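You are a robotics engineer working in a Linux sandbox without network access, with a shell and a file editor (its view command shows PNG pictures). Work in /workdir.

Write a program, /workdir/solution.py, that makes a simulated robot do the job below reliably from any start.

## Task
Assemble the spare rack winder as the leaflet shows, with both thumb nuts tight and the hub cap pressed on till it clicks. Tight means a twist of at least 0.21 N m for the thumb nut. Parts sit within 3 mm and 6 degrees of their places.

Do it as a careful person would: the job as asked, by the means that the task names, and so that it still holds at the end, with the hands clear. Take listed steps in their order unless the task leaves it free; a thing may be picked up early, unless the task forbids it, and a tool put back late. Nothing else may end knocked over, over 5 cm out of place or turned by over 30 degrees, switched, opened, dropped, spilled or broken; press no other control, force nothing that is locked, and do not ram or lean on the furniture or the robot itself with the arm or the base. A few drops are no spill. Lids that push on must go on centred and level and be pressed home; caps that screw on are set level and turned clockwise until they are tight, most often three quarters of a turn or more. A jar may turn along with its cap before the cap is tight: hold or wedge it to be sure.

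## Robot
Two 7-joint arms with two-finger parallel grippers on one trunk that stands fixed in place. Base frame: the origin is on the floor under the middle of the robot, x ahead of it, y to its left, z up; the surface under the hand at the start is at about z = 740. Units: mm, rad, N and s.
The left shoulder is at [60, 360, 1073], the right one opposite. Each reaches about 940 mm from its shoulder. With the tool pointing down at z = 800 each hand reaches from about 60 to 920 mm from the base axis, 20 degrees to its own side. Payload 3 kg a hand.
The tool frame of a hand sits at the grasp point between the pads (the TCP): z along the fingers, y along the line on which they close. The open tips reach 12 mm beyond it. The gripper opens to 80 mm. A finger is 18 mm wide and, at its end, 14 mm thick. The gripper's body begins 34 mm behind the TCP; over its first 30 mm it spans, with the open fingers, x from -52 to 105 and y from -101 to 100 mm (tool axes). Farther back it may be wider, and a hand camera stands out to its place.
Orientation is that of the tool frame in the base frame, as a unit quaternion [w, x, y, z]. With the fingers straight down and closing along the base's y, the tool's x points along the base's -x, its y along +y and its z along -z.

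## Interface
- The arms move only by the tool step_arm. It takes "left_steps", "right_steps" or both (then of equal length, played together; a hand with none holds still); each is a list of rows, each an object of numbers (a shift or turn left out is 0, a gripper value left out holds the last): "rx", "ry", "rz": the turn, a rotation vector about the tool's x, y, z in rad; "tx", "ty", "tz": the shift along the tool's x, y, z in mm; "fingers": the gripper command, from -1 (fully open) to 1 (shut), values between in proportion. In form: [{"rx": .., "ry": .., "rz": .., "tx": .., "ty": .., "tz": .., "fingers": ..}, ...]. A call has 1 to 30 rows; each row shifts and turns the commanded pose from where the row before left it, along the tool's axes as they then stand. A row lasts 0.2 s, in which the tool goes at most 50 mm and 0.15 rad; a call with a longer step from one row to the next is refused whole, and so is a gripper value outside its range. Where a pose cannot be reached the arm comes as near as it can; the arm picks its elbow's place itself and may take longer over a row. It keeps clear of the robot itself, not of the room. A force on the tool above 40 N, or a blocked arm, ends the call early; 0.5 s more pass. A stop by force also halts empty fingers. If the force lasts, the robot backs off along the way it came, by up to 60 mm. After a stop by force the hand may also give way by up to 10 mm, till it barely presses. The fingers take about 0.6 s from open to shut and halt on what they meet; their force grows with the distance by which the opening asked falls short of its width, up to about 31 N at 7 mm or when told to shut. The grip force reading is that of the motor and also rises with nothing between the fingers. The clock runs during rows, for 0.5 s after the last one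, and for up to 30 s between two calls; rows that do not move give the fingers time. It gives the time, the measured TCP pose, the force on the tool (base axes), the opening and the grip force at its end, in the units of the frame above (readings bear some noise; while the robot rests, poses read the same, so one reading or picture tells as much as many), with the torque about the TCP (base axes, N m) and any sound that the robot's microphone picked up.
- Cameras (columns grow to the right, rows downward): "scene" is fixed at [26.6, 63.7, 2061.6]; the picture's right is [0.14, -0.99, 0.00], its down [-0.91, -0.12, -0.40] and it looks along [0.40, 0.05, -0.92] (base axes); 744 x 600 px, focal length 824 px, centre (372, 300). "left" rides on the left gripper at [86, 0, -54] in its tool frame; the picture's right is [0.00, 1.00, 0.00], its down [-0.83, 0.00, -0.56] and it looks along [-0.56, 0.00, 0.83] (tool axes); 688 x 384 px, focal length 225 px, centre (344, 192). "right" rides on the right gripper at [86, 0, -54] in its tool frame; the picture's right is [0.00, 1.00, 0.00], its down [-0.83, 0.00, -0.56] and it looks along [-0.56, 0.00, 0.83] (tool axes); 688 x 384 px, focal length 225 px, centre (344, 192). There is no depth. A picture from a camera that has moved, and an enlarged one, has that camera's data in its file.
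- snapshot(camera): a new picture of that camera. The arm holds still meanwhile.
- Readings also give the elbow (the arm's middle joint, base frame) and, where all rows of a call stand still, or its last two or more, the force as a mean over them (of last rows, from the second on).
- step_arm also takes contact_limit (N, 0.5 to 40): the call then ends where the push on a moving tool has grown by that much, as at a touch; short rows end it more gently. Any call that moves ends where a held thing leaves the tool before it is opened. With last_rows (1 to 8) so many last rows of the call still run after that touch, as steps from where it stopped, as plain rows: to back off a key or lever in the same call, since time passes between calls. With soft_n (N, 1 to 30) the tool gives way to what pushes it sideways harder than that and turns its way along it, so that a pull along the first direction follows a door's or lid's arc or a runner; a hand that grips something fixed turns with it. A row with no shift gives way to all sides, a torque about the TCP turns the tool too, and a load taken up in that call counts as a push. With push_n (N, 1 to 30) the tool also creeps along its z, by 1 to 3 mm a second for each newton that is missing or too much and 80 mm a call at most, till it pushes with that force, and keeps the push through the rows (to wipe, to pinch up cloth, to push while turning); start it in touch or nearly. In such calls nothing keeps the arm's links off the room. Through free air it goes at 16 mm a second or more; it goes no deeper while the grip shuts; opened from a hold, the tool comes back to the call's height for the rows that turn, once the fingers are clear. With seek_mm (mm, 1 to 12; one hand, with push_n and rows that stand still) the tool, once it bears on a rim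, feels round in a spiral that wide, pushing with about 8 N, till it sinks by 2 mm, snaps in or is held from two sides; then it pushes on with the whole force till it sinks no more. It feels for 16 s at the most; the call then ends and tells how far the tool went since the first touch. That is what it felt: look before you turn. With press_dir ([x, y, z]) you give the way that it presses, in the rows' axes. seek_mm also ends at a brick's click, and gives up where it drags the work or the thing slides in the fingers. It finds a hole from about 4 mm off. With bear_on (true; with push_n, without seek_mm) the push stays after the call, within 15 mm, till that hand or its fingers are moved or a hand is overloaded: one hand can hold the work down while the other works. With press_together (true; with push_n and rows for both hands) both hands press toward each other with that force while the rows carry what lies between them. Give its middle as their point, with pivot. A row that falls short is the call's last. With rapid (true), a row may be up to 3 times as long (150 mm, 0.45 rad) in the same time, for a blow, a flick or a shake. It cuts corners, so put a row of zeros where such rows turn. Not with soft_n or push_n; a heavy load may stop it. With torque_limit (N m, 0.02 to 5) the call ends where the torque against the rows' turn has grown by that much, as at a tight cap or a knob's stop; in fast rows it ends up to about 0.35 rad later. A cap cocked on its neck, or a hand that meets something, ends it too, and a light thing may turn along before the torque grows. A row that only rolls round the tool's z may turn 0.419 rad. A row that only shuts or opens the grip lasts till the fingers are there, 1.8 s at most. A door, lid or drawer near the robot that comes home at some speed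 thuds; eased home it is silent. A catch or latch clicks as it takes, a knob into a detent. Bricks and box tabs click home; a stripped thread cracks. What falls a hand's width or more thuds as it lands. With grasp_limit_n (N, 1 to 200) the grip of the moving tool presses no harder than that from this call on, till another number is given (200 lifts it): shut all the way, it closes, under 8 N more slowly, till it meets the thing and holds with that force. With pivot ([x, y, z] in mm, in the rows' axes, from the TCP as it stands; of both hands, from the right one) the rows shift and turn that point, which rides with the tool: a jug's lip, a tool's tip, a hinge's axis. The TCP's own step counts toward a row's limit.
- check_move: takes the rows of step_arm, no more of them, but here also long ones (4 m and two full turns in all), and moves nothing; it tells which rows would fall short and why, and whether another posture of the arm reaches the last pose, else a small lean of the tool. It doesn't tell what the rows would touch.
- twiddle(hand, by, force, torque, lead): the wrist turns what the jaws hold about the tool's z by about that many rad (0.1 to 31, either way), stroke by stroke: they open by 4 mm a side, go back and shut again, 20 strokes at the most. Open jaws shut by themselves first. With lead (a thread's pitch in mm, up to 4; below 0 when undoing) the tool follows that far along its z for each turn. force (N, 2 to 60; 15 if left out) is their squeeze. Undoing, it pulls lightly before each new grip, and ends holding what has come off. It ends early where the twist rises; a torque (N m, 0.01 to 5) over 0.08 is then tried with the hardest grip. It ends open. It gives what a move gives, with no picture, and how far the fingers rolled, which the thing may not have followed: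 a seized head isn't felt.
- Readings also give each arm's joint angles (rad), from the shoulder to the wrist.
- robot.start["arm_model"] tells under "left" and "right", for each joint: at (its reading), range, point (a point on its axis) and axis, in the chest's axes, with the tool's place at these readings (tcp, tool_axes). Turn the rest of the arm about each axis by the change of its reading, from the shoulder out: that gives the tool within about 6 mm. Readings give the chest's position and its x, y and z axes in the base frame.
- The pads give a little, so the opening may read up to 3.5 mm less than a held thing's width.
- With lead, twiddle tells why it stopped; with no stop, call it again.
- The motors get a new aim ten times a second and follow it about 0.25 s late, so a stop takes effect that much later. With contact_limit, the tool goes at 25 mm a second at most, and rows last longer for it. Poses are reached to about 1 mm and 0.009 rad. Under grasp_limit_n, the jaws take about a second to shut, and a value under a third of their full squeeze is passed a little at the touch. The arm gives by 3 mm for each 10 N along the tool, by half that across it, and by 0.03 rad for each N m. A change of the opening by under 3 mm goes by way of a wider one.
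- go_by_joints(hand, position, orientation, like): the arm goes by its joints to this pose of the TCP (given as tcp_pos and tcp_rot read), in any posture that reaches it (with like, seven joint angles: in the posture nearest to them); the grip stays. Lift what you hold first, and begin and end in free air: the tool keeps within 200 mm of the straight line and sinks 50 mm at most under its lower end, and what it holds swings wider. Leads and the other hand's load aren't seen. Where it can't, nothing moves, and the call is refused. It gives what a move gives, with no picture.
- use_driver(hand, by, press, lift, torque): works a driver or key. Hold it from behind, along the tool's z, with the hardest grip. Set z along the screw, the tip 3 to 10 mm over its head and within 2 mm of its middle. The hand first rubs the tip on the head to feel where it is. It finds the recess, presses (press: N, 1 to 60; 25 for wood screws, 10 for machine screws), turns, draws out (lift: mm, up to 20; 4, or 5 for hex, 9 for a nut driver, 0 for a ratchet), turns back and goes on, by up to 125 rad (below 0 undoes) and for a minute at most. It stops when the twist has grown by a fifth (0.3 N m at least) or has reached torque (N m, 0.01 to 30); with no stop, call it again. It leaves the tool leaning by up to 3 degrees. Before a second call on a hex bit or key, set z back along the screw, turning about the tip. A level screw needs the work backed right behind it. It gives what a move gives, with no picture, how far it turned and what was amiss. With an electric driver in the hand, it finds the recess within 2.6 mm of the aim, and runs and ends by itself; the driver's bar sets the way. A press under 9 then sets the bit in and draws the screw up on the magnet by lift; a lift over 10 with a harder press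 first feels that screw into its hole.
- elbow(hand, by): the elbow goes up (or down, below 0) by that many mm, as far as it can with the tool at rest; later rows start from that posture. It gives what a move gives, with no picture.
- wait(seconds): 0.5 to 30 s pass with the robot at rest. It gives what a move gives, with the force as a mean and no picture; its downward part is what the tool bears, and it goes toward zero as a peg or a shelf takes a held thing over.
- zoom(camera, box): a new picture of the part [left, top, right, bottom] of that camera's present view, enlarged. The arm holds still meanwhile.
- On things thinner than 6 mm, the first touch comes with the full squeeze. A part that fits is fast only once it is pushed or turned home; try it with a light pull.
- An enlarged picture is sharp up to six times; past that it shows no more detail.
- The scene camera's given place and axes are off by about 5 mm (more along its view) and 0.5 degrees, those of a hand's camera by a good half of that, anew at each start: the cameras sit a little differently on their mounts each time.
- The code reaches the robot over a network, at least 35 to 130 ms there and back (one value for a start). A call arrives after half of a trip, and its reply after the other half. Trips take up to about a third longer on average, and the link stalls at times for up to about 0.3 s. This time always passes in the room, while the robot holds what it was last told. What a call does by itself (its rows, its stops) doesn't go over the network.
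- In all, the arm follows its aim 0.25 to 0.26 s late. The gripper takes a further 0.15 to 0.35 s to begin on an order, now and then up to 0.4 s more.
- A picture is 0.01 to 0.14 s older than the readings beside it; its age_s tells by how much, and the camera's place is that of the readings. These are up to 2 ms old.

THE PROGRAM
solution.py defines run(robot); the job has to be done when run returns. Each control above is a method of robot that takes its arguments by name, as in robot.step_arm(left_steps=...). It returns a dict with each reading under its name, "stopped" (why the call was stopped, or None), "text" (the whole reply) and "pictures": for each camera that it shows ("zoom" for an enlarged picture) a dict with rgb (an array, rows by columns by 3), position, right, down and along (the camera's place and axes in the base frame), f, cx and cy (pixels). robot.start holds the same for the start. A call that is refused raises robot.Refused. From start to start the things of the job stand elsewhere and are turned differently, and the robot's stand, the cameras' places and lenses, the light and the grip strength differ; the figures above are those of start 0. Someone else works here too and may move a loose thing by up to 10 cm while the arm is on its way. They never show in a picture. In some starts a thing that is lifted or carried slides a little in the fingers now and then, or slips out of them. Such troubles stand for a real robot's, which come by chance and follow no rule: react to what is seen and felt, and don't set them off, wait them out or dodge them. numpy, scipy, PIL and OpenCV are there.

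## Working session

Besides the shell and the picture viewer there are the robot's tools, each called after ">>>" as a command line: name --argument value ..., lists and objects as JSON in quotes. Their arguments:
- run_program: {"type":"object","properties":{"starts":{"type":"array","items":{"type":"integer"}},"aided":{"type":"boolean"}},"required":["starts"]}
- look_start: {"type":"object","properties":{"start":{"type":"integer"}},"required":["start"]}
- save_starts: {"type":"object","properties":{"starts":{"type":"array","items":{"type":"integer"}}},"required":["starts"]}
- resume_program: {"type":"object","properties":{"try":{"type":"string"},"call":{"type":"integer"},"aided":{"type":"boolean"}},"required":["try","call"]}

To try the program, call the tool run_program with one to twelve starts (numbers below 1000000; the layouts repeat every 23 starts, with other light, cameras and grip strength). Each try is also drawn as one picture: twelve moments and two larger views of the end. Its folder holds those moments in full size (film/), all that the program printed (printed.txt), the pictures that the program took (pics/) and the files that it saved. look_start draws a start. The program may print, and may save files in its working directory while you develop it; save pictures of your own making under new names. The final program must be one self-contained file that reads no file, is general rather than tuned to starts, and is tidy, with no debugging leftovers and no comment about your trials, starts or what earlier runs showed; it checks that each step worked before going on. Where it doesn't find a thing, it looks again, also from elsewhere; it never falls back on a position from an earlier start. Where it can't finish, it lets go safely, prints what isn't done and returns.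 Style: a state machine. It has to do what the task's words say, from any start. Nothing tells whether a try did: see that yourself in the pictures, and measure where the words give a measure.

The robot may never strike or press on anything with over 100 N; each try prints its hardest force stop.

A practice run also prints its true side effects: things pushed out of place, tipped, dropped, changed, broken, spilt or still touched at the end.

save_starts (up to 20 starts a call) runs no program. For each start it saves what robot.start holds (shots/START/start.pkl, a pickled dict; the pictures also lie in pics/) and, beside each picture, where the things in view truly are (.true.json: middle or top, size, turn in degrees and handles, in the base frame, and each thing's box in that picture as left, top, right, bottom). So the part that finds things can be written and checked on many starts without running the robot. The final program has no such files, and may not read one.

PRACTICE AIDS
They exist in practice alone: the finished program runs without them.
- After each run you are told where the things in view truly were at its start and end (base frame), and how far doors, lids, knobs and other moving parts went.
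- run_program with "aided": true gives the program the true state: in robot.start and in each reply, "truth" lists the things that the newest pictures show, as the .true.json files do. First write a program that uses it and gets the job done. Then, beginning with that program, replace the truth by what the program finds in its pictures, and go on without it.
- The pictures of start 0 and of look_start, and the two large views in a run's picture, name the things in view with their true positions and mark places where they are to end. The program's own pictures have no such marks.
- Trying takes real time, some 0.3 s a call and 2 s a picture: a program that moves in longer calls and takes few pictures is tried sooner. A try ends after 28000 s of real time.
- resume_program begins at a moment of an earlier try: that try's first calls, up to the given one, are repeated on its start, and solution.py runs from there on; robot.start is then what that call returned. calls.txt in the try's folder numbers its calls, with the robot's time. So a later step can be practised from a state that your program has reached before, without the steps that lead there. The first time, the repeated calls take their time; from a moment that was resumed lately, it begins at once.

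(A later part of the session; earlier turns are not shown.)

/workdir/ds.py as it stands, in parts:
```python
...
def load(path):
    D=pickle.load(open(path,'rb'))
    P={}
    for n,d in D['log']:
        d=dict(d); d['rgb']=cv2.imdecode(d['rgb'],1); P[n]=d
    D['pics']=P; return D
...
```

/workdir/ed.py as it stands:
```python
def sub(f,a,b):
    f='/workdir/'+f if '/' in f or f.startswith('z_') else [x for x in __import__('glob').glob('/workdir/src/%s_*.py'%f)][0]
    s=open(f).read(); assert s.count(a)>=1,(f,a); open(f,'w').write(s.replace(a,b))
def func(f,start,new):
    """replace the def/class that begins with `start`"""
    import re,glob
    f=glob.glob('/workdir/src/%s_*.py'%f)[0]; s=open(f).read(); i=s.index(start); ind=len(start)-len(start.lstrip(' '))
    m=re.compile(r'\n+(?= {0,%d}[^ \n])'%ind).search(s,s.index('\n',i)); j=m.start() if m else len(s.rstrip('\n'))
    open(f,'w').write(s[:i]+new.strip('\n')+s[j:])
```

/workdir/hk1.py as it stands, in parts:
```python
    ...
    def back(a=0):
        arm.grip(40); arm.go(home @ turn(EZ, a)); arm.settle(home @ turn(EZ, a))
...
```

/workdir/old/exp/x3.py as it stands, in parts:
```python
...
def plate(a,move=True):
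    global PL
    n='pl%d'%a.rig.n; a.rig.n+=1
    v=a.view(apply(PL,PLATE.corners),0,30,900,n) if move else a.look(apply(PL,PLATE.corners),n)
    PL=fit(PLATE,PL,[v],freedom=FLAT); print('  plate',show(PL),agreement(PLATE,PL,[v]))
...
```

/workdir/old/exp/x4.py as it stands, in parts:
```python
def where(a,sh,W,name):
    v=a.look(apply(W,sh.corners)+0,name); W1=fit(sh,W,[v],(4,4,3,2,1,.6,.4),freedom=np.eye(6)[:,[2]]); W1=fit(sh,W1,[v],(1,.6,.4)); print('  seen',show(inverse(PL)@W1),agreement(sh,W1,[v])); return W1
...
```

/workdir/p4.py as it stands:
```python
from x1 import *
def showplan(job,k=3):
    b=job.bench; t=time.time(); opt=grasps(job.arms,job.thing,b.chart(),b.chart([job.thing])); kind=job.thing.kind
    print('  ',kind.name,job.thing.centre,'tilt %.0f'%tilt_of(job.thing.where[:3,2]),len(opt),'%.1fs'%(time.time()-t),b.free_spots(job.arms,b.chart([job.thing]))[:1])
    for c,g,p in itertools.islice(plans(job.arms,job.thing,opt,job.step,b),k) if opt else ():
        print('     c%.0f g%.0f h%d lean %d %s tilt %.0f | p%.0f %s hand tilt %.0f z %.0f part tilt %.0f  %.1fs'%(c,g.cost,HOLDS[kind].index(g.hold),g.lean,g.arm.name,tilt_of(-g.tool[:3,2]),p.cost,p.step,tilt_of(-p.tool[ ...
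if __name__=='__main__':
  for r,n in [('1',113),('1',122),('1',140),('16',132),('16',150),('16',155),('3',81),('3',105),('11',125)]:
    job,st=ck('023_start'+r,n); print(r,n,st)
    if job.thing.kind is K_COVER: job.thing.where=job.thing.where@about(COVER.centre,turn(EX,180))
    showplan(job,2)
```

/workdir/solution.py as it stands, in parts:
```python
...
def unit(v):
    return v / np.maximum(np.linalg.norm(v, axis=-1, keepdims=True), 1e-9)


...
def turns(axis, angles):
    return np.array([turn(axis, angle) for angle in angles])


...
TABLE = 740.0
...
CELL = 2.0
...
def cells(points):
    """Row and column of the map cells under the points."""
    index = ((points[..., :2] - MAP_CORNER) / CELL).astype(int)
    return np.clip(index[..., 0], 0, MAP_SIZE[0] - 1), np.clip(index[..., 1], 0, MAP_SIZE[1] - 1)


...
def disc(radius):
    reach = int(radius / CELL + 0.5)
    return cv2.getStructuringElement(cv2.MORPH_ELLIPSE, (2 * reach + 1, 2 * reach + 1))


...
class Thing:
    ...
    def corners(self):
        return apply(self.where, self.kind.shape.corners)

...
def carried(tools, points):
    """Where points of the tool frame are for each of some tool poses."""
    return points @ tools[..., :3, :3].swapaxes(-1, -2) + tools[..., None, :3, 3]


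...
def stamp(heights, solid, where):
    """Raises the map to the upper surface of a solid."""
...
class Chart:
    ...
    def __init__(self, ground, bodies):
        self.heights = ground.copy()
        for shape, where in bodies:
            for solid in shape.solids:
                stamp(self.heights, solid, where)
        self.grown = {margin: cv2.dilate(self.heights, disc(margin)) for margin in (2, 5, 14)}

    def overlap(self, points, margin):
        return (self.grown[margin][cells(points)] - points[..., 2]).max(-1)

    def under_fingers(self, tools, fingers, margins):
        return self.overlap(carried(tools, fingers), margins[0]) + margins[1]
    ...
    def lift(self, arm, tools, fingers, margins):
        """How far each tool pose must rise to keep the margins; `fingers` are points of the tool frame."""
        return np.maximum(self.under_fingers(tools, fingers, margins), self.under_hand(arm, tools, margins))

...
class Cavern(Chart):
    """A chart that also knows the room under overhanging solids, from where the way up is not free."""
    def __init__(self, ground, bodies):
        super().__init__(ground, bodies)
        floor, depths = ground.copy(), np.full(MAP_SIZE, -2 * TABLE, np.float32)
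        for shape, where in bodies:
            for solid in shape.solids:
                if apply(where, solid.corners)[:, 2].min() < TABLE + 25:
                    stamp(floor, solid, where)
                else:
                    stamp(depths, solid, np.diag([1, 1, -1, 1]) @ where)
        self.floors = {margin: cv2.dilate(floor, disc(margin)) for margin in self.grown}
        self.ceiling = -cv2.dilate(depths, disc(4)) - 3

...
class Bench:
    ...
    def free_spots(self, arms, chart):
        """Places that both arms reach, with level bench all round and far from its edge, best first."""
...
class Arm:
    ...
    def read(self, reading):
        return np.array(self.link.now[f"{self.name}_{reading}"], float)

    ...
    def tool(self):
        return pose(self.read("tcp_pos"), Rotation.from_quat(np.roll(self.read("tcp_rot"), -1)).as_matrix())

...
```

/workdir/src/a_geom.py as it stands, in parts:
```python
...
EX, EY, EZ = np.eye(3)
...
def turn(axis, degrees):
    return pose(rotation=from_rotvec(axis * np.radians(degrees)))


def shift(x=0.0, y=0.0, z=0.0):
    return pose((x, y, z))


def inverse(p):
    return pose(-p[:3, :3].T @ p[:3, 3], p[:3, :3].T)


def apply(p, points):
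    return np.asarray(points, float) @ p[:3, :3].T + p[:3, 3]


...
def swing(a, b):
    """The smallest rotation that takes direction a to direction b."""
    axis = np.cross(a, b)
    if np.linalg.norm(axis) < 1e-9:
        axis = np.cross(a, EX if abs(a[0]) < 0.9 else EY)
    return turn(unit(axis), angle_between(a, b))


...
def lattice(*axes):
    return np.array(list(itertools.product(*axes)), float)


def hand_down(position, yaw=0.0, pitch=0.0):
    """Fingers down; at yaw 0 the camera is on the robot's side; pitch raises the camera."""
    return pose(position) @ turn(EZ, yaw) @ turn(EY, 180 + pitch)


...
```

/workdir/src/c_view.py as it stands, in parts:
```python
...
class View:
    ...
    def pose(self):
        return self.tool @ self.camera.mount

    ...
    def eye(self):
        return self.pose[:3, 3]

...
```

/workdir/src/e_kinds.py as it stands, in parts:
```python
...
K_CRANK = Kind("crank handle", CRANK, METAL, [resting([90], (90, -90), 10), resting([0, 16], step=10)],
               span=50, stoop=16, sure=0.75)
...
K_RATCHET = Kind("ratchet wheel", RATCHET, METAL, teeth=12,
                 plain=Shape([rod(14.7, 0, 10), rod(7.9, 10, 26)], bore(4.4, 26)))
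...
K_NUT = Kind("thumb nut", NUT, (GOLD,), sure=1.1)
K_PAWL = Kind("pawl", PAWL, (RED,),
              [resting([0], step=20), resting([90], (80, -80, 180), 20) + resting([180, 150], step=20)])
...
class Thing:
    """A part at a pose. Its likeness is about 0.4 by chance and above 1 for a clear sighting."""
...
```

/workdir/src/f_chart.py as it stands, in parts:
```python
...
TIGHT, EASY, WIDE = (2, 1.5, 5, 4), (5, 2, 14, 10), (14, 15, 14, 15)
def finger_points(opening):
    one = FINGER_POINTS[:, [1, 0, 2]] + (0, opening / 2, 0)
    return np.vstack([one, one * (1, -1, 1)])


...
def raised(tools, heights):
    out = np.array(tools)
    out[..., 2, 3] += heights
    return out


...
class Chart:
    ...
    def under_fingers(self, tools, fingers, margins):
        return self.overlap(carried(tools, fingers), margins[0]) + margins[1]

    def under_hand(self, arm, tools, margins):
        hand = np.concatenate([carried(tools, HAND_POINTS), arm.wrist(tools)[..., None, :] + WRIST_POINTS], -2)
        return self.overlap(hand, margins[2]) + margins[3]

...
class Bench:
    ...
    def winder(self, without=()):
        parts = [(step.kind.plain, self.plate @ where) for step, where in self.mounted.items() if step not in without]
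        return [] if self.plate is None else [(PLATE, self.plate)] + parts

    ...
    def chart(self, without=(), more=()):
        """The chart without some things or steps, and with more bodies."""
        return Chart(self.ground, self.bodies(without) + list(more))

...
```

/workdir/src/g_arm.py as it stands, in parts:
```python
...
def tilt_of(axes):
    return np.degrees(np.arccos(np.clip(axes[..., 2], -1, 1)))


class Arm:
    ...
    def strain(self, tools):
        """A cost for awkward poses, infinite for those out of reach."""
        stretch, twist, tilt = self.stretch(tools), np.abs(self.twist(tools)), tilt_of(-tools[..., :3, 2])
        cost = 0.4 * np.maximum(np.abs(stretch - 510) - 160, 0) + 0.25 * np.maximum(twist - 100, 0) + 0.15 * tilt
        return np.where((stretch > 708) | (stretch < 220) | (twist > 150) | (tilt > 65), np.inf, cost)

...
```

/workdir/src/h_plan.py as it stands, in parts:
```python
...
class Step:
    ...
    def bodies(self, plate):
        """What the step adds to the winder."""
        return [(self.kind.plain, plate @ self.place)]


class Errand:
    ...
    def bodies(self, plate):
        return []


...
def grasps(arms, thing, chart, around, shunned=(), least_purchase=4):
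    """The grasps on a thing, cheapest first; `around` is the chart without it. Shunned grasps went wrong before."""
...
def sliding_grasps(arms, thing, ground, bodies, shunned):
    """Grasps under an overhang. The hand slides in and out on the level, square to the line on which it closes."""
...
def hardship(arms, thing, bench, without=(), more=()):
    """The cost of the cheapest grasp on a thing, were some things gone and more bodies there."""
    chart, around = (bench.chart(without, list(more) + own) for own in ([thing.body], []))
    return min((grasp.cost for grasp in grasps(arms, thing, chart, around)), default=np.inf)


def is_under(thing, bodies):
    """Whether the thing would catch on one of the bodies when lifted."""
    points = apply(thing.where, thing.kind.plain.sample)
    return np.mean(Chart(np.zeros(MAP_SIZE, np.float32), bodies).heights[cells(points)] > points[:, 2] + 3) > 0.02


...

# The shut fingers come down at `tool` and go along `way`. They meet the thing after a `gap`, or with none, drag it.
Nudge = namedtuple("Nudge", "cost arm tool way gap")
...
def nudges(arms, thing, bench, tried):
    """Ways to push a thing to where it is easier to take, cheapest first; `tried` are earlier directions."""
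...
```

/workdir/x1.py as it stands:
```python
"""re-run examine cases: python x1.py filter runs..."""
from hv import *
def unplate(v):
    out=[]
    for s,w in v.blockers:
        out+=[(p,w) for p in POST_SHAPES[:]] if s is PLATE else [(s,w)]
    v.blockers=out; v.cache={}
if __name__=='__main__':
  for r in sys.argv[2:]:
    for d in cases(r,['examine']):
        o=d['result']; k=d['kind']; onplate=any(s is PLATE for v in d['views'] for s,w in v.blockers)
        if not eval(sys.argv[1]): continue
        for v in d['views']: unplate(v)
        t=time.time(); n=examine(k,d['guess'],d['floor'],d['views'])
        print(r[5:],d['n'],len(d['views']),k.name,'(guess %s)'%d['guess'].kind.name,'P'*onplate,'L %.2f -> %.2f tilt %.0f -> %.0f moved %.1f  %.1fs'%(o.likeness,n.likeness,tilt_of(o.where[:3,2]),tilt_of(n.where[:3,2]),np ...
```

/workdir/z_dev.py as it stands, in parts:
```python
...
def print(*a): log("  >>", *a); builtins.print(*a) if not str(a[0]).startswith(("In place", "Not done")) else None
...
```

View /workdir/v/a.png

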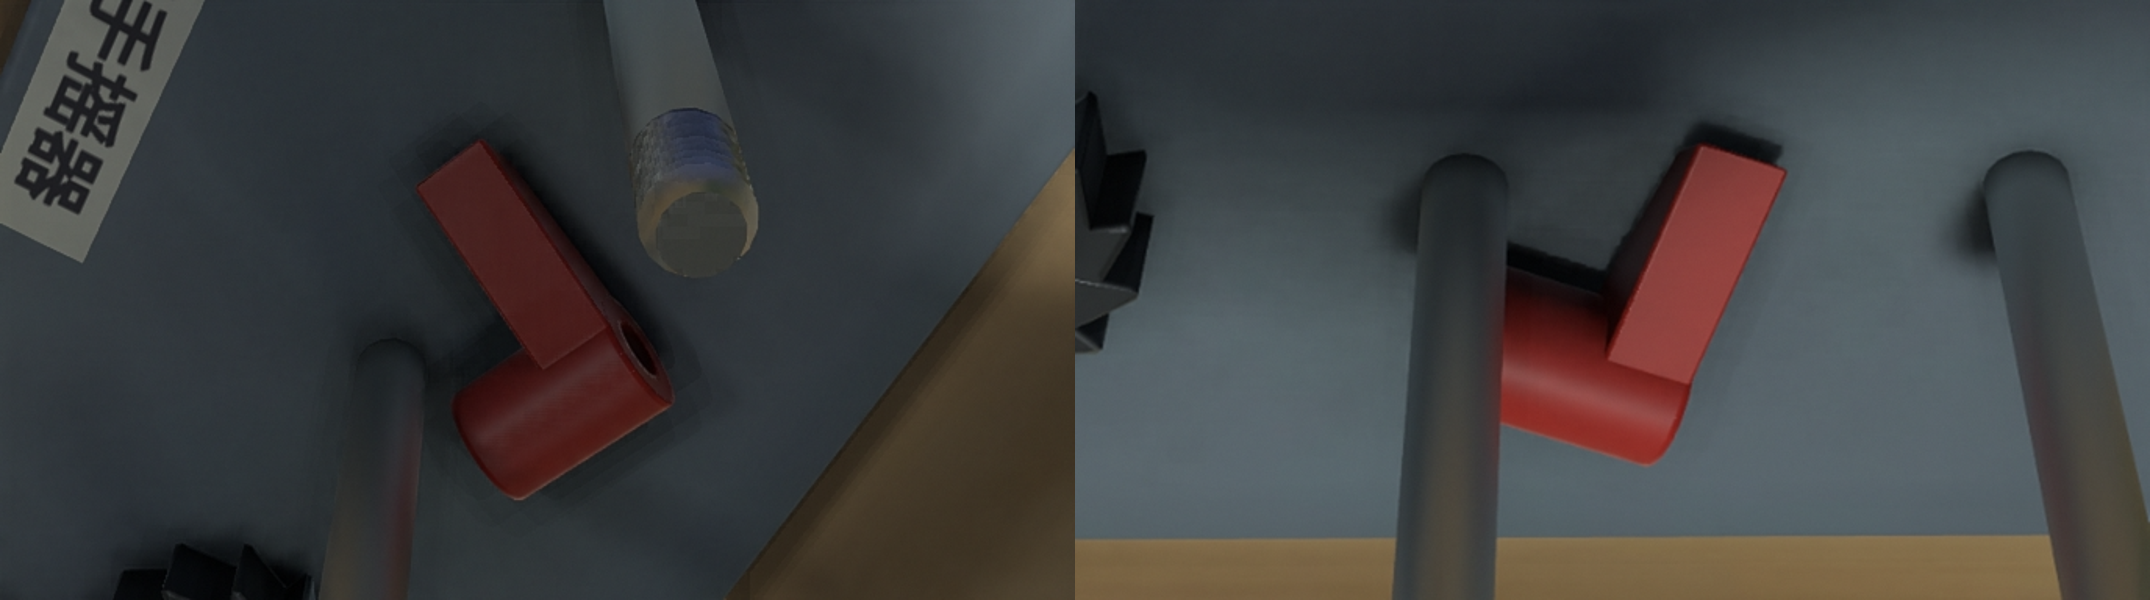

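```bash
cd /workdir && cat n1.py; echo; for f in p5.py p6.py p7.py; do echo == $f; cat $f; done; grep -n " PLAN " runs/028_start311/log.txt; grep -n " PLAN " runs/027_start290/log.txt; cat dev.py | head -30; cat hv.py
```

```text
from cs import *
def stuck():
    for r,n in [('020_start6',28),('020_start7',22),('020_start12',51),('020_start14',163)]:
        job,_=ck(r,n); yield r,job
if __name__=='__main__':
  for r,job in stuck():
    t=time.time(); N=nudges(job.arms,job.thing,job.bench,[]); print(r,job.thing.centre,'%.1fs'%(time.time()-t))
    for n in N[:6]:
        there=Thing(job.thing.kind,pose(n.way-4*unit(n.way))@job.thing.where)
        print('   c%.0f'%n.cost,n.arm.name,n.tool[:3,3].round(),'tilt %.0f'%tilt_of(-n.tool[:3,2]),'roll %.2f'%n.tool[2,1],n.way.round(),hardship(job.arms,there,job.bench,[job.thing]))
    for nb in job.bench.neighbours(job.thing.centre,170)[1:]: print('   without',nb.kind.name,hardship(job.arms,job.thing,job.bench,[job.thing,nb]))

== p5.py
from p4 import *
for r,n in [('0',186),('20',252),('20',317),('20',213),('1',219),('17',111),('5',81),('16',150)]:
    job,st=ck('023_start'+r,n); b=job.bench; th=job.thing; print(r,n,st,th.kind.name,apply(inverse(b.plate),th.centre),'tilt %.0f'%tilt_of(th.where[:3,2]),is_under(th,b.winder()[1:]),hardship(job.arms,th,b,[th]))
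    t=time.time(); S=sliding_grasps(job.arms,th,b,[]); print('  ',len(S),'%.1fs'%(time.time()-t))
    for g in S[:3]: print('    c%.0f'%g.cost,g.arm.name,'lean',g.lean,'op',g.opening,g.entry,hand(g.arm,g.tool))
    if not S:
        t=time.time(); N=nudges(job.arms,th,b,[]); print('   nudges %.1fs'%(time.time()-t))
        for x in N[:4]: print('   c%.0f'%x.cost,x.arm.name,x.tool[:3,3].round(),'tilt %.0f'%tilt_of(-x.tool[:3,2]),x.way.round(),x.gap)
== p6.py
from p4 import *
for depth in (2,):
    for h in HOLDS[K_COVER][3:]: h.depth=depth
    for r,n in [('8',58),('1',60),('0',None),('5',None)]:
        if n is None:
            n=[int(l.split()[0]) for l in open('runs/024_start%s/log.txt'%r) if ' PLAN [cover' in l][-3]
        job,st=ck('024_start'+r,n); print(depth,r,n,st)
        b=job.bench
        opt=grasps(job.arms,job.thing,b.chart(),b.chart([job.thing]))
        print('   leans',sorted(set(int(g.lean) for g in opt)))
        showplan(job,2)
== p7.py
from p4 import *
job,st=ck('024_start5',175); b=job.bench; chart=b.chart()
opt=grasps(job.arms,job.thing,chart,b.chart([job.thing]))
pr=sorted(distinct(opt,120),key=lambda g:g.cost+unrest(g,K_COVER).min())[:60]
print([(int(g.lean),HOLDS[K_COVER].index(g.hold),g.arm.name[0],int(g.cost)) for g in pr])
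print(b.free_spots(job.arms))
for sp in b.free_spots(job.arms):
  for g in pr[:6]:
    P=sorted(set_downs(g,K_COVER,[sp],chart),key=by_cost)
    print(sp,g.lean,[(int(p.cost),int(tilt_of((p.tool@g.held)[:3,2]))) for p in P[:3]])
im=np.clip((chart.heights-740)*4,0,255).astype(np.uint8); im=cv2.applyColorMap(im,cv2.COLORMAP_JET)
for sp in b.free_spots(job.arms):
    r,c=cells(sp); cv2.circle(im,(int(c),int(r)),4,(255,255,255),-1)
cv2.imwrite('v/a.png',cv2.resize(im,None,fx=1.5,fy=1.5))
10:6 PLAN [ratchet wheel on the shaft] call 54 t=132 real 197
23:12 PLAN [ratchet wheel on the shaft] call 91 t=200 real 281
51:22 PLAN [pawl on the pin] call 124 t=272 real 390
63:27 PLAN [pawl on the pin] call 142 t=301 real 427
86:37 PLAN [wire drum on the axle] call 167 t=342 real 481
109:47 PLAN [wire drum on the axle] call 190 t=372 real 524
138:57 PLAN [large gear on the axle] call 220 t=420 real 598
162:67 PLAN [small gear on the shaft] call 248 t=471 real 677
185:77 PLAN [spacer sleeve on the left stud] call 274 t=509 real 730
208:87 PLAN [spacer sleeve on the right stud] call 297 t=542 real 780
240:100 PLAN [cover plate on the sleeves] call 331 t=595 real 846
270:112 PLAN [thumb nut on the left stud] call 362 t=646 real 933
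341:126 PLAN [thumb nut on the right stud] call 488 t=834 real 1313
402:140 PLAN [crank handle on the shaft] call 599 t=1000 real 1693
425:150 PLAN [hub cap on the shaft] call 625 t=1041 real 1748
10:6 PLAN [ratchet wheel on the shaft] call 54 t=108 real 150
33:16 PLAN [pawl on the pin] call 77 t=149 real 225
46:21 PLAN [pawl on the pin] call 97 t=185 real 284
69:31 PLAN [wire drum on the axle] call 125 t=240 real 372
92:41 PLAN [wire drum on the axle] call 150 t=276 real 429
136:56 PLAN [large gear on the axle] call 199 t=353 real 601
160:66 PLAN [small gear on the shaft] call 224 t=388 real 656
183:76 PLAN [spacer sleeve on the left stud] call 251 t=436 real 719
209:86 PLAN [spacer sleeve on the right stud] call 280 t=481 real 776
238:99 PLAN [cover plate on the sleeves] call 310 t=527 real 839
268:111 PLAN [thumb nut on the left stud] call 343 t=576 real 907
336:125 PLAN [thumb nut on the right stud] call 461 t=751 real 1255
355:133 PLAN [thumb nut on the right stud] call 505 t=818 real 1319
380:142 PLAN [thumb nut on the right stud] call 556 t=904 real 1401
446:157 PLAN [hub cap to a free spot] call 670 t=1081 real 1698
460:164 PLAN [crank handle on the shaft] call 688 t=1108 real 1734
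473:169 PLAN [crank handle on the shaft] call 709 t=1159 real 1793
490:177 PLAN [crank handle on the shaft] call 749 t=1257 real 1918
513:187 PLAN [hub cap on the shaft] call 776 t=1305 real 1980
import glob,pickle,sys,time
for f in sorted(glob.glob('/workdir/src/[a-y]_*.py')): exec(compile(open(f).read(),f,'exec'))
from mont import mont
from PIL import Image
import ds
np.set_printoptions(precision=2,suppress=True,linewidth=200)
def draw(view,items,up=1,color=(0,255,0)):
    im=cv2.resize(np.clip(255*(view.rgb/255.)**0.75,0,255).astype(np.uint8),None,fx=up,fy=up,interpolation=cv2.INTER_CUBIC)
    for shape,where in items:
        _,uv,n,w=trace(shape,where,view)
        for p in uv*up-0.5: cv2.circle(im,(int(round(p[0]*16)),int(round(p[1]*16))),12,color,-1,cv2.LINE_AA,4)
    return im
def pk(name,cams,run='006_start0'):
    d=pickle.load(open(f'/workdir/runs/{run}/my_{name}.pkl','rb'))
    return d
def geofit(build,params,free,poses,views,reaches,cams=(),posefree=None,verbose=True):
    """views: list of (pose index, View). Joint fit of shape params, poses and camera errors."""
    params=dict(params); poses=list(poses)
    for reach in reaches:
        sh=build(**params); d=[]
        for k in free:
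            s2=build(**{**params,k:params[k]+0.003})
            d.append((s2.points-sh.points)/0.003 if s2.points.shape==sh.points.shape else np.zeros_like(sh.points))
        n=len(free)+6*len(poses)+6*len(cams); H=np.eye(n)*0.05; g=np.zeros(n); res=[]
        for i,v in views:
            W=poses[i]; pts,push,mis,w=edge_equations(sh,W,v,reach)
            idx,_=sh.visible(apply(inverse(W),v.eye)); idx=idx[v.shows(apply(W,sh.points[idx]))]
            J=np.zeros((len(pts),n))
            for k in range(len(free)): J[:,k]=((d[k][idx]@W[:3,:3].T)*push).sum(1)
            o=len(free)+6*i; J[:,o:o+6]=np.hstack([push,np.cross(pts-W[:3,3],push)/30])*(1 if posefree is None else np.array(posefree))
"""python hv.py run kind n1 n2 ... : draws the cases"""
from cs import *
def tile(v,items,size=(460,380)):
    im=draw(v,items); s=min(size[0]/im.shape[1],size[1]/im.shape[0]); im=cv2.resize(im,None,fx=s,fy=s,interpolation=cv2.INTER_AREA)
    out=np.zeros((size[1],size[0],3),np.uint8); out[:im.shape[0],:im.shape[1]]=im[:size[1],:size[0]]; cv2.putText(out,'p%d'%v.n,(5,18),0,0.6,(255,255,0),2); return out
def sheet(ims,cols=3,f='v/a.png'):
    ims=ims+[ims[0]*0]*(-len(ims)%cols); cv2.imwrite(f,np.vstack([np.hstack(ims[i:i+cols]) for i in range(0,len(ims),cols)])[...,::-1])
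if __name__=='__main__':
    ims=[]; seen=set()
    for d in list(cases(sys.argv[1],sys.argv[2].split(','),[int(a) for a in sys.argv[3:]]))[::-1]:
        r=d['result']; it=[(PLATE,r[0])] if d['name']=='plate' else [t.body for t in r] if d['name']=='survey' else [(r.kind.shape,r.where)]
        for v in d['views'][::-1]:
            if v.n not in seen: seen.add(v.n); ims.append(tile(v,it))
    sheet(ims[::-1],4 if len(ims)>6 else 3)
```

```bash
cd /workdir && export OMP_NUM_THREADS=1 && cat > mc.py <<'EOF'
"""python mc.py run N ck...: fallen parts on the winder; how often is there no option"""
from p4 import *
def rests(kind,rng):
    if kind is K_PAWL: R=[np.eye(4),turn(EX,90)@turn(EZ,-8),turn(EX,-90)@turn(EZ,8),turn(EX,90)@turn(EZ,-8),turn(EX,-90)@turn(EZ,8)]
    elif kind is K_CRANK: R=[turn(EX,90),turn(EX,-90)]
    elif kind is K_RATCHET: R=[np.eye(4),turn(EY,114)]
    elif kind is K_NUT: R=[np.eye(4),turn(EY,180),turn(EY,46),turn(EY,90)]
    elif kind.flat: R=[np.eye(4)]
    else: R=[np.eye(4),turn(EY,90),turn(EY,90)]
    return turn(EZ,rng.uniform(0,360))@R[rng.integers(len(R))]
def inside(p,bodies):
    for s,w in bodies:
        q=apply(inverse(w),p)
        if any(((q@so.planes[:,:3].T+so.planes[:,3]).max(1)<-0.3).any() for so in s.solids): return True
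    return False
def fallen(job,rng):
    b=job.bench; kind=job.thing.kind; W=b.winder()
    while True:
        w=shift(rng.uniform(-105,105),rng.uniform(-65,65))@rests(kind,rng); c=apply(w,kind.shape.centre)
        z=8 if abs(c[1])<50 else 0
        w=b.plate@raised(w,z-apply(w,kind.shape.corners)[:,2].min())
        if not inside(apply(w,kind.plain.points),W) and not inside(np.vstack([apply(x,s.points) for s,x in W]),[(kind.plain,w)]): return w
def put(job,w):
    b=job.bench; b.loose.remove(job.thing); job.thing=Thing(job.thing.kind,w); b.loose=[t for t in b.loose if np.linalg.norm((t.centre-job.thing.centre)[:2])>45]+[job.thing]
def verdict(job):
    b,th=job.bench,job.thing; opt=[]
    if not is_under(th,b.winder()[1:]): opt=grasps(job.arms,th,b.chart(),b.chart([th]))
    if opt: return 'grasp'
    if sliding_grasps(job.arms,th,b.ground,b.bodies([th]),[]): return 'slide'
    return 'nudge' if nudges(job.arms,th,b,[]) else 'NONE'
if __name__=='__main__':
  out=[]
  for n in sys.argv[3:]:
    job,_=ck(sys.argv[1],int(n)); rng=np.random.default_rng(int(n)); res=[]; t=time.time()
    for i in range(int(sys.argv[2])):
        w=fallen(job,rng); put(job,w); v=verdict(job); res.append(v); out.append((sys.argv[1],int(n),w,v))
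        if v=='NONE': print('    ',apply(inverse(job.bench.plate),job.thing.centre).round(),'tilt %.0f'%tilt_of(w[:3,2]))
    print(job.step,{v:res.count(v) for v in set(res)},'%.0fs'%(time.time()-t),flush=True)
  pickle.dump(out,open('mc_%s.pkl'%sys.argv[1],'wb'))
EOF
grep " PLAN " runs/028_start299/log.txt | cut -d' ' -f1 | tr '\n' ' '; (timeout 560 python mc.py 028_start311 20 12 27 67 77 87 112 126 150 > o1.txt 2>&1 &) ; N=$(grep " PLAN " runs/028_start299/log.txt | grep -v "drum\|large\|cover\|crank" | awk '{k=$3$4$5$6$7$8; if(!(k in s)){s[k]=1; printf "%s ", $1}}'); timeout 560 python mc.py 028_start299 20 $N > o2.txt 2>&1; sleep 15; cat o1.txt; echo; cat o2.txt
```

```text
6 16 26 36 46 56 66 76 89 104 118 132 137 147 ratchet wheel on the shaft {'slide': 1, 'grasp': 16, 'nudge': 3} 39s
     [47. -9. 14.] tilt 90
pawl on the pin {'NONE': 1, 'grasp': 15, 'nudge': 4} 36s
small gear on the shaft {'grasp': 13, 'nudge': 7} 93s
spacer sleeve on the left stud {'grasp': 18, 'nudge': 2} 27s
spacer sleeve on the right stud {'grasp': 17, 'nudge': 3} 36s
     [40. 33. 19.] tilt 46
     [57. 30. 16.] tilt 180
     [-5. 41. 19.] tilt 46
     [-57. -36.  19.] tilt 46
thumb nut on the left stud {'NONE': 4, 'slide': 4, 'grasp': 9, 'nudge': 3} 67s
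     [-63. -24.  19.] tilt 46
     [63. 26. 22.] tilt 90
     [67. 23. 19.] tilt 46
     [-46. -31.  22.] tilt 90
     [ 11. -32.  16.] tilt 0
     [94. 12. 16.] tilt 180
thumb nut on the right stud {'grasp': 7, 'NONE': 6, 'slide': 4, 'nudge': 3} 70s

ratchet wheel on the shaft {'nudge': 3, 'slide': 1, 'grasp': 16} 62s
     [69. -9. 14.] tilt 90
pawl on the pin {'nudge': 3, 'NONE': 1, 'slide': 2, 'grasp': 14} 43s
     [  1. -41.  21.] tilt 90
small gear on the shaft {'nudge': 3, 'NONE': 1, 'slide': 1, 'grasp': 15} 76s
     [-18.  44.  17.] tilt 90
     [-22. -41.  17.] tilt 90
spacer sleeve on the left stud {'nudge': 3, 'NONE': 2, 'slide': 2, 'grasp': 13} 58s
spacer sleeve on the right stud {'nudge': 1, 'slide': 1, 'grasp': 18} 26s
     [ 8. 33. 16.] tilt 0
thumb nut on the left stud {'NONE': 1, 'slide': 7, 'grasp': 12} 28s
     [-79.  20.  19.] tilt 46
thumb nut on the right stud {'nudge': 2, 'NONE': 1, 'slide': 9, 'grasp': 8} 48s
     [97. 31. 18.] tilt 90
     [ 64. -24.  18.] tilt 90
     [104.  65.   8.] tilt 0
     [61. 18. 18.] tilt 90
     [-65.  17.  18.] tilt 90
     [ 20. -39.  18.] tilt 90
     [54. 49. 18.] tilt 90
     [69. 48. 18.] tilt 90
     [ 3. 38. 18.] tilt 90
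     [ 95. -26.  18.] tilt 90
hub cap on the shaft {'nudge': 2, 'NONE': 10, 'grasp': 8} 84s
```

```bash
cd /workdir && export OMP_NUM_THREADS=1 && sleep 45; tail -12 o1.txt; cat > mc2.py <<'EOF'
from mc import *
def stuck():
    job,_=ck('028_start311',27); b=job.bench
    # like start 313: tip toward the robot, boss top toward the axle
    w=b.plate@shift(-46,9,15)@turn(EZ,-90-20)@turn(EX,-90)@turn(EZ,8)
    yield '028_start311',27,w
    for f in sorted(glob.glob('mc_*.pkl')):
        for r,n,w,v in pickle.load(open(f,'rb')):
            if v=='NONE': yield r,n,w
if __name__=='__main__':
  for r,n,w in stuck():
    job,_=ck(r,n); put(job,w); b,th=job.bench,job.thing
    hands = np.array([swing(EZ, turn(EZ, side)[:3, :3] @ turn(EY, lean)[:3, 2]) @ hand_down((0, 0, 0), yaw) for lean in (0, 16, 28, 40, 50) for side in range(0, 360, 30 if lean else 360) for yaw in range(0, 360, 30)])
    hands=hands[np.abs(hands[:,2,1])<0.45]
    P=apply(w,th.kind.plain.sample)[::8]; P=P[P[:,2]>P[:,2].min()+3]; fingers=finger_points(0); res=[]
    for C in (Chart,Cavern):
      cav=C(b.ground,b.bodies([th])); cnt=0; L=set()
      for arm in job.arms:
        H=hands[arm.strain(pose(th.centre)@hands)<np.inf]
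        for tip in lattice((-9,9),(-14,14),[12]):
            for p in P:
                T=H.copy(); T[:,:3,3]=p-H[:,:3,:3]@tip
                T=T[cav.under_fingers(T,fingers,TIGHT)<0]
                if len(T): ok=cav.under_hand(arm,T,TIGHT)<0; cnt+=ok.sum(); L|=set(tilt_of(-T[ok,:3,2]).round().astype(int).tolist())
      res.append((int(cnt),sorted(L)))
    print(r[-3:],th.kind.name,apply(inverse(b.plate),th.centre).round(),'tilt %.0f'%tilt_of(w[:3,2]),res,flush=True)
EOF
timeout 500 python mc2.py
```

```text
thumb nut on the right stud {'grasp': 7, 'NONE': 6, 'slide': 4, 'nudge': 3} 70s
     [43. 23. 18.] tilt 90
     [-86. -17.  18.] tilt 90
     [23. 46. 18.] tilt 90
     [-26.  38.  16.] tilt 0
     [93. 20. 18.] tilt 90
     [ 68. -20.  16.] tilt 0
     [-10.  38.  18.] tilt 90
     [ 56. -11.  18.] tilt 90
     [ 67. -26.  18.] tilt 90
     [-44.  39.  18.] tilt 90
hub cap on the shaft {'grasp': 4, 'NONE': 10, 'slide': 4, 'nudge': 2} 77s
311 pawl [-40.  -4.  14.] tilt 90 [(66, [16, 28, 40, 50]), (66, [16, 28, 40, 50])]
299 pawl [69. -9. 14.] tilt 90 [(348, [16, 28, 40, 50]), (348, [16, 28, 40, 50])]
299 small gear [  1. -41.  21.] tilt 90 [(2293, [0, 16, 28, 40, 50]), (2572, [0, 16, 28, 40, 50])]
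299 spacer sleeve [-18.  44.  17.] tilt 90 [(1349, [0, 16, 28, 40, 50]), (1499, [0, 16, 28, 40, 50])]
299 spacer sleeve [-22. -41.  17.] tilt 90 [(2344, [0, 16, 28, 40, 50]), (2695, [0, 16, 28, 40, 50])]
299 thumb nut [ 8. 33. 16.] tilt 0 [(327, [0, 16, 28, 40, 50]), (399, [0, 16, 28, 40, 50])]
299 thumb nut [-79.  20.  19.] tilt 46 [(152, [16, 28, 40, 50]), (588, [16, 28, 40, 50])]
299 hub cap [97. 31. 18.] tilt 90 [(39, [28, 40, 50]), (119, [16, 28, 40, 50])]
299 hub cap [ 64. -24.  18.] tilt 90 [(122, [16, 28, 40, 50]), (277, [16, 28, 40, 50])]
299 hub cap [104.  65.   8.] tilt 0 [(31, [16, 28]), (105, [16, 28, 40, 50])]
299 hub cap [61. 18. 18.] tilt 90 [(0, []), (0, [])]
299 hub cap [-65.  17.  18.] tilt 90 [(29, [16, 28, 40, 50]), (136, [16, 28, 40, 50])]
299 hub cap [ 20. -39.  18.] tilt 90 [(1110, [0, 16, 28, 40, 50]), (1309, [0, 16, 28, 40, 50])]
299 hub cap [54. 49. 18.] tilt 90 [(37, [16, 28, 40]), (67, [16, 28, 40, 50])]
299 hub cap [69. 48. 18.] tilt 90 [(8, [40]), (21, [40])]
299 hub cap [ 3. 38. 18.] tilt 90 [(71, [16, 28, 40, 50]), (105, [16, 28, 40, 50])]
299 hub cap [ 95. -26.  18.] tilt 90 [(1510, [0, 16, 28, 40, 50]), (2256, [0, 16, 28, 40, 50])]
311 pawl [47. -9. 14.] tilt 90 [(14, [28, 40, 50]), (14, [28, 40, 50])]
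311 thumb nut [40. 33. 19.] tilt 46 [(64, [0, 16, 28]), (75, [0, 16, 28])]
311 thumb nut [57. 30. 16.] tilt 180 [(12, [0, 16]), (14, [0, 16])]
311 thumb nut [-5. 41. 19.] tilt 46 [(167, [0, 16, 28, 40]), (186, [0, 16, 28, 40])]
311 thumb nut [-57. -36.  19.] tilt 46 [(1667, [0, 16, 28, 40, 50]), (2043, [0, 16, 28, 40, 50])]
311 thumb nut [-63. -24.  19.] tilt 46 [(317, [16, 28, 40, 50]), (662, [16, 28, 40, 50])]
311 thumb nut [63. 26. 22.] tilt 90 [(62, [0, 16, 28, 40]), (77, [0, 16, 28, 40, 50])]
311 thumb nut [67. 23. 19.] tilt 46 [(31, [0, 16, 28, 40]), (58, [0, 16, 28, 40, 50])]
311 thumb nut [-46. -31.  22.] tilt 90 [(627, [0, 16, 28, 40, 50]), (909, [0, 16, 28, 40, 50])]
311 thumb nut [ 11. -32.  16.] tilt 0 [(237, [0, 16, 28, 40, 50]), (359, [0, 16, 28, 40, 50])]
311 thumb nut [94. 12. 16.] tilt 180 [(368, [0, 16, 28, 40, 50]), (566, [0, 16, 28, 40, 50])]
311 hub cap [43. 23. 18.] tilt 90 [(0, []), (0, [])]
311 hub cap [-86. -17.  18.] tilt 90 [(240, [16, 28, 40, 50]), (498, [16, 28, 40, 50])]
311 hub cap [23. 46. 18.] tilt 90 [(6, [0, 16, 40]), (7, [0, 16, 40])]
311 hub cap [-26.  38.  16.] tilt 0 [(68, [16, 28]), (87, [16, 28])]
311 hub cap [93. 20. 18.] tilt 90 [(40, [28, 40, 50]), (83, [28, 40, 50])]
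311 hub cap [ 68. -20.  16.] tilt 0 [(12, [28, 40]), (158, [16, 28, 40, 50])]
311 hub cap [-10.  38.  18.] tilt 90 [(43, [0, 16, 28]), (55, [0, 16, 28])]
311 hub cap [ 56. -11.  18.] tilt 90 [(0, []), (6, [28, 40])]
311 hub cap [ 67. -26.  18.] tilt 90 [(225, [16, 28, 40, 50]), (516, [16, 28, 40, 50])]
311 hub cap [-44.  39.  18.] tilt 90 [(171, [0, 16, 28, 40]), (206, [0, 16, 28, 40])]
```

```bash
cd /workdir && export OMP_NUM_THREADS=1 && cp solution.py old/final_029.py && cat > e.py <<'EOF'
from ed import *
sub('f','for margin in (2, 5, 14)}','for margin in (0, 2, 5, 14)}')
sub('f','''    def overlap(self, points, margin):
        return (self.grown[margin][cells(points)] - points[..., 2]).max(-1)
''','''    def depths(self, points, margin):
        """How far each point lies under the surface."""
        return self.grown[margin][cells(points)] - points[..., 2]

    def overlap(self, points, margin):
        return self.depths(points, margin).max(-1)
''')
sub('f','''    def overlap(self, points, margin):
        at, z = cells(points), points[..., 2]
        return (np.where(z < self.ceiling[at], self.floors[margin][at], self.grown[margin][at]) - z).max(-1)
''','''    def depths(self, points, margin):
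        at, z = cells(points), points[..., 2]
        return np.where(z < self.ceiling[at], self.floors[margin][at], self.grown[margin][at]) - z
''')
sub('f','floor, depths = ground.copy()','floor, undersides = ground.copy()')
sub('f','stamp(depths, solid','stamp(undersides, solid')
sub('f','cv2.dilate(depths, disc(4))','cv2.dilate(undersides, disc(4))')
f='/workdir/src/h_plan.py'; s=open(f).read(); i=s.index('# The shut fingers come down at `tool`')
open(f,'w').write(s[:i]+'''# The shut fingers come down at `tool`, and go along `way` and back. On the way out they push the thing after
# a `gap`. With no gap they pass over it instead, and drag it by its top on the way back. Either moves it by `move`.
Nudge = namedtuple("Nudge", "cost arm tool way gap move")
NUDGING_HANDS = np.array([swing(EZ, turn(EZ, side)[:3, :3] @ turn(EY, lean)[:3, 2]) @ hand_down((0, 0, 0), yaw)
                          for lean in (0, 16, 28, 40, 48) for side in range(0, 360, 30 if lean else 360)
                          for yaw in range(0, 360, 30)])


def leeway(thing, direction, cavern):
    """How far, up to 70 mm, a thing can slide before it runs into something."""
    lengths = np.arange(0, 71, 5)
    points = apply(thing.where, thing.kind.plain.sample) + lengths[:, None, None] * direction
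    buried = np.clip(cavern.depths(points, 0) - 2, 0, 20).mean(1)
    return lengths[np.maximum.accumulate(buried) < buried[0] + 0.4][-1]


def contacts(thing, direction, tips):
    """(cost, gap, tool positions) to push a thing from behind or drag it by its top, for hands with those tips."""
    kind, across, lowest = thing.kind, np.cross(EZ, direction), tips[..., 2].min(1)
    points = apply(thing.where, kind.plain.points) - thing.centre
    ends = np.array([tip[tip[:, 2] < low + 1].mean(0) for tip, low in zip(tips, lowest)])
    middles = np.array([tip[tip[:, 2] < low + 10].mean(0) for tip, low in zip(tips, lowest)])
    for aside in (0, -10, 10):
        lane = points[np.abs(points @ across - aside) < 14]
        bottom, top = lane[:, 2].min(), lane[:, 2].max()
        for height in np.arange(bottom + 3, top - 2.5, 4)[:6]:
            rear = (lane[lane[:, 2] > height - 1] @ direction).min()
            front = np.where(tips[..., 2] - lowest[:, None] <= top - height, tips @ direction, -np.inf).max(1)
            touching = np.column_stack([rear - front, aside - middles @ across, height - lowest])
            for gap in (5, 25):
                cost = 0.5 * (height - bottom + gap) + 1.5 * abs(aside)
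                yield cost, gap, (touching - gap * EX) @ np.array([direction, across, EZ])
    crown, level = points[points[:, 2] > points[:, 2].max() - 1], kind.flat and abs(thing.where[2, 2]) > 0.97
    offsets = [x * thing.where[:3, 0] for x in (0, -30, 30, -60, 60) if level] if kind.long else [
        share * np.ptp(crown @ direction) * direction for share in (0, 0.35)]
    for offset in offsets:
        yield (20 if level else 60) + np.linalg.norm(offset) / 2, 0, crown.mean(0) + offset + 2.5 * EZ - ends


def pushes(arm, thing, direction, room, charts):
    """Ways for an arm to move a thing in a direction, the farther the better."""
    chart, around, cavern = charts
    handy = (arm.strain(pose(thing.centre) @ NUDGING_HANDS) < np.inf) & (np.abs(NUDGING_HANDS[:, 2, 1]) < 0.45)
    hands, fingers = NUDGING_HANDS[handy], finger_points(0)

    def in_the_open(tools):
        tools = tools[around.under_fingers(tools, fingers, TIGHT) <= 0]
        return tools[(chart.under_hand(arm, tools, TIGHT) <= 0) & (arm.strain(tools) < np.inf)]

    for extra, gap, positions in contacts(thing, direction, carried(hands, fingers)) if len(hands) else ():
        tools = hands.copy()
        tools[:, :3, 3] = thing.centre + positions
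        tools = in_the_open(tools) if gap else tools
        for length in range(-gap, room + 1, 5):
            way = (gap + length) * direction
            along = pose(way) @ tools
            tools = tools[(cavern.lift(arm, along, fingers, TIGHT) <= 0) & (arm.strain(along) < np.inf)]
            if not len(tools):
                break
            starts, way = (tools, way) if gap else (in_the_open(pose(way) @ tools), -way)
            if length >= 15 and len(starts):
                cost = extra + 1.5 * (room - length) + 30 * np.abs(starts[:, 2, 1])
                cost += 0.8 * (arm.strain(starts) + arm.strain(pose(way) @ starts))
                yield Nudge(cost.min(), arm, starts[cost.argmin()], way, gap, length * direction)


def nudges(arms, thing, bench, tried):
    """Ways to push a thing to where it is easier to take, cheapest first; `tried` are earlier directions."""
    cavern, found = Cavern(bench.ground, bench.bodies([thing])), []
    charts = bench.chart(), bench.chart(without=[thing]), cavern
    aim = (bench.free_spots(arms, charts[0]) + [bench.plate[:3, 3] - 150 * EX])[0]
    clutter = cv2.GaussianBlur(cavern.grown[14] - TABLE, (0, 0), 30 / CELL)
    for direction in turns(EZ, range(0, 360, 30))[:, :3, 0]:
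        room = leeway(thing, direction, cavern)
        options = [nudge for arm in arms if room >= 15 for nudge in pushes(arm, thing, direction, room, charts)]
        for nudge in sorted(options, key=by_cost)[:1]:
            there = Thing(thing.kind, pose(nudge.move) @ thing.where)
            cost = min(hardship(arms, there, bench, without=[thing]), 200) + 3 * clutter[cells(there.centre)]
            cost += 0.4 * np.linalg.norm(there.centre - aim) + 30 * sum(way @ direction > 0.8 for way in tried)
            found.append(nudge._replace(cost=nudge.cost + cost - 1.5 * (room - np.linalg.norm(nudge.move))))
    return sorted(found, key=by_cost)
''')
EOF
python e.py && cat > mc3.py <<'EOF'
from mc2 import *
def solve(job):
    b=job.bench; tried=[]; txt=''
    for i in range(5):
        th=job.thing; opt=[]
        if i:
            if not is_under(th,b.winder()[1:]): opt=grasps(job.arms,th,b.chart(),b.chart([th]))
            if opt: return txt+' GRASP'
            if sliding_grasps(job.arms,th,b.ground,b.bodies([th]),[]): return txt+' SLIDE'
        t=time.time(); N=nudges(job.arms,th,b,tried)
        if not N: return txt+' NONE'
        n=N[0]; tried.append(unit(n.move)); th.where=pose(n.move)@th.where
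        p=apply(inverse(b.plate),th.centre)
        if abs(p[0])>105 or abs(p[1])>50: th.where=raised(th.where,b.floor[cells(th.centre)]-th.corners[:,2].min())
        txt+=' | %d opts g%d tilt%.0f -> %d,%d %.0fs'%(len(N),n.gap,tilt_of(-n.tool[:3,2]),p[0],p[1],time.time()-t)
    return txt+' LOOP'
if __name__=='__main__':
  for i,(r,n,w) in enumerate(stuck()):
    if i%2!=int(sys.argv[1]): continue
    job,_=ck(r,n); put(job,w); b,th=job.bench,job.thing
    print(i,r[-3:],th.kind.name,apply(inverse(b.plate),th.centre)[:2].round(),'t%.0f'%tilt_of(w[:3,2]),solve(job),flush=True)
EOF
(timeout 560 python mc3.py 0 > o1.txt 2>&1 &); timeout 560 python mc3.py 1 > o2.txt 2>&1; sleep 10; sort -n o1.txt o2.txt
```

```text
0 311 pawl [-40.  -4.] t90  | 5 opts g0 tilt28 -> -71,-66 8s | 7 opts g5 tilt28 -> -33,-125 14s GRASP
1 299 pawl [69. -9.] t90  | 7 opts g0 tilt28 -> 33,-69 12s GRASP
2 299 small gear [  1. -41.] t90  | 9 opts g0 tilt0 -> 1,-110 30s GRASP
3 299 spacer sleeve [-18.  44.] t90  | 9 opts g5 tilt16 -> -87,44 19s GRASP
4 299 spacer sleeve [-22. -41.] t90  | 7 opts g0 tilt0 -> 13,-101 15s | 12 opts g5 tilt16 -> -21,-161 134s GRASP
5 299 thumb nut [ 8. 33.] t0  | 4 opts g0 tilt28 -> 8,88 6s GRASP
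6 299 thumb nut [-79.  20.] t46  | 3 opts g5 tilt28 -> -42,80 12s GRASP
7 299 hub cap [97. 31.] t90  | 12 opts g0 tilt48 -> 167,31 21s GRASP
9 299 hub cap [104.  65.] t0  | 7 opts g0 tilt40 -> 121,95 12s GRASP
11 299 hub cap [-65.  17.] t90  NONE
13 299 hub cap [54. 49.] t90  | 3 opts g5 tilt40 -> 75,61 11s | 2 opts g5 tilt28 -> 88,54 6s | 1 opts g5 tilt40 -> 73,54 6s NONE
15 299 hub cap [ 3. 38.] t90  | 4 opts g5 tilt28 -> -12,37 7s | 2 opts g5 tilt28 -> 0,30 5s | 1 opts g5 tilt28 -> 13,22 3s NONE
17 311 pawl [47. -9.] t90  | 1 opts g0 tilt48 -> 68,-42 4s | 12 opts g5 tilt28 -> 36,-104 28s GRASP
19 311 thumb nut [57. 30.] t180  NONE
21 311 thumb nut [-57. -36.] t46  | 10 opts g25 tilt28 -> 5,-66 22s GRASP
23 311 thumb nut [63. 26.] t90  | 5 opts g25 tilt28 -> 49,32 7s GRASP
25 311 thumb nut [-46. -31.] t90  | 2 opts g0 tilt28 -> -42,-101 4s GRASP
27 311 thumb nut [94. 12.] t180  | 8 opts g5 tilt28 -> 98,-57 15s GRASP
29 311 hub cap [-86. -17.] t90  | 5 opts g5 tilt28 -> -47,-75 7s GRASP
31 311 hub cap [-26.  38.] t0  | 1 opts g5 tilt28 -> 19,40 2s NONE
33 311 hub cap [ 68. -20.] t0  NONE
35 311 hub cap [ 56. -11.] t90  NONE
37 311 hub cap [-44.  39.] t90  | 5 opts g5 tilt28 -> -113,35 4s | 7 opts g5 tilt28 -> -82,97 10s GRASP
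```

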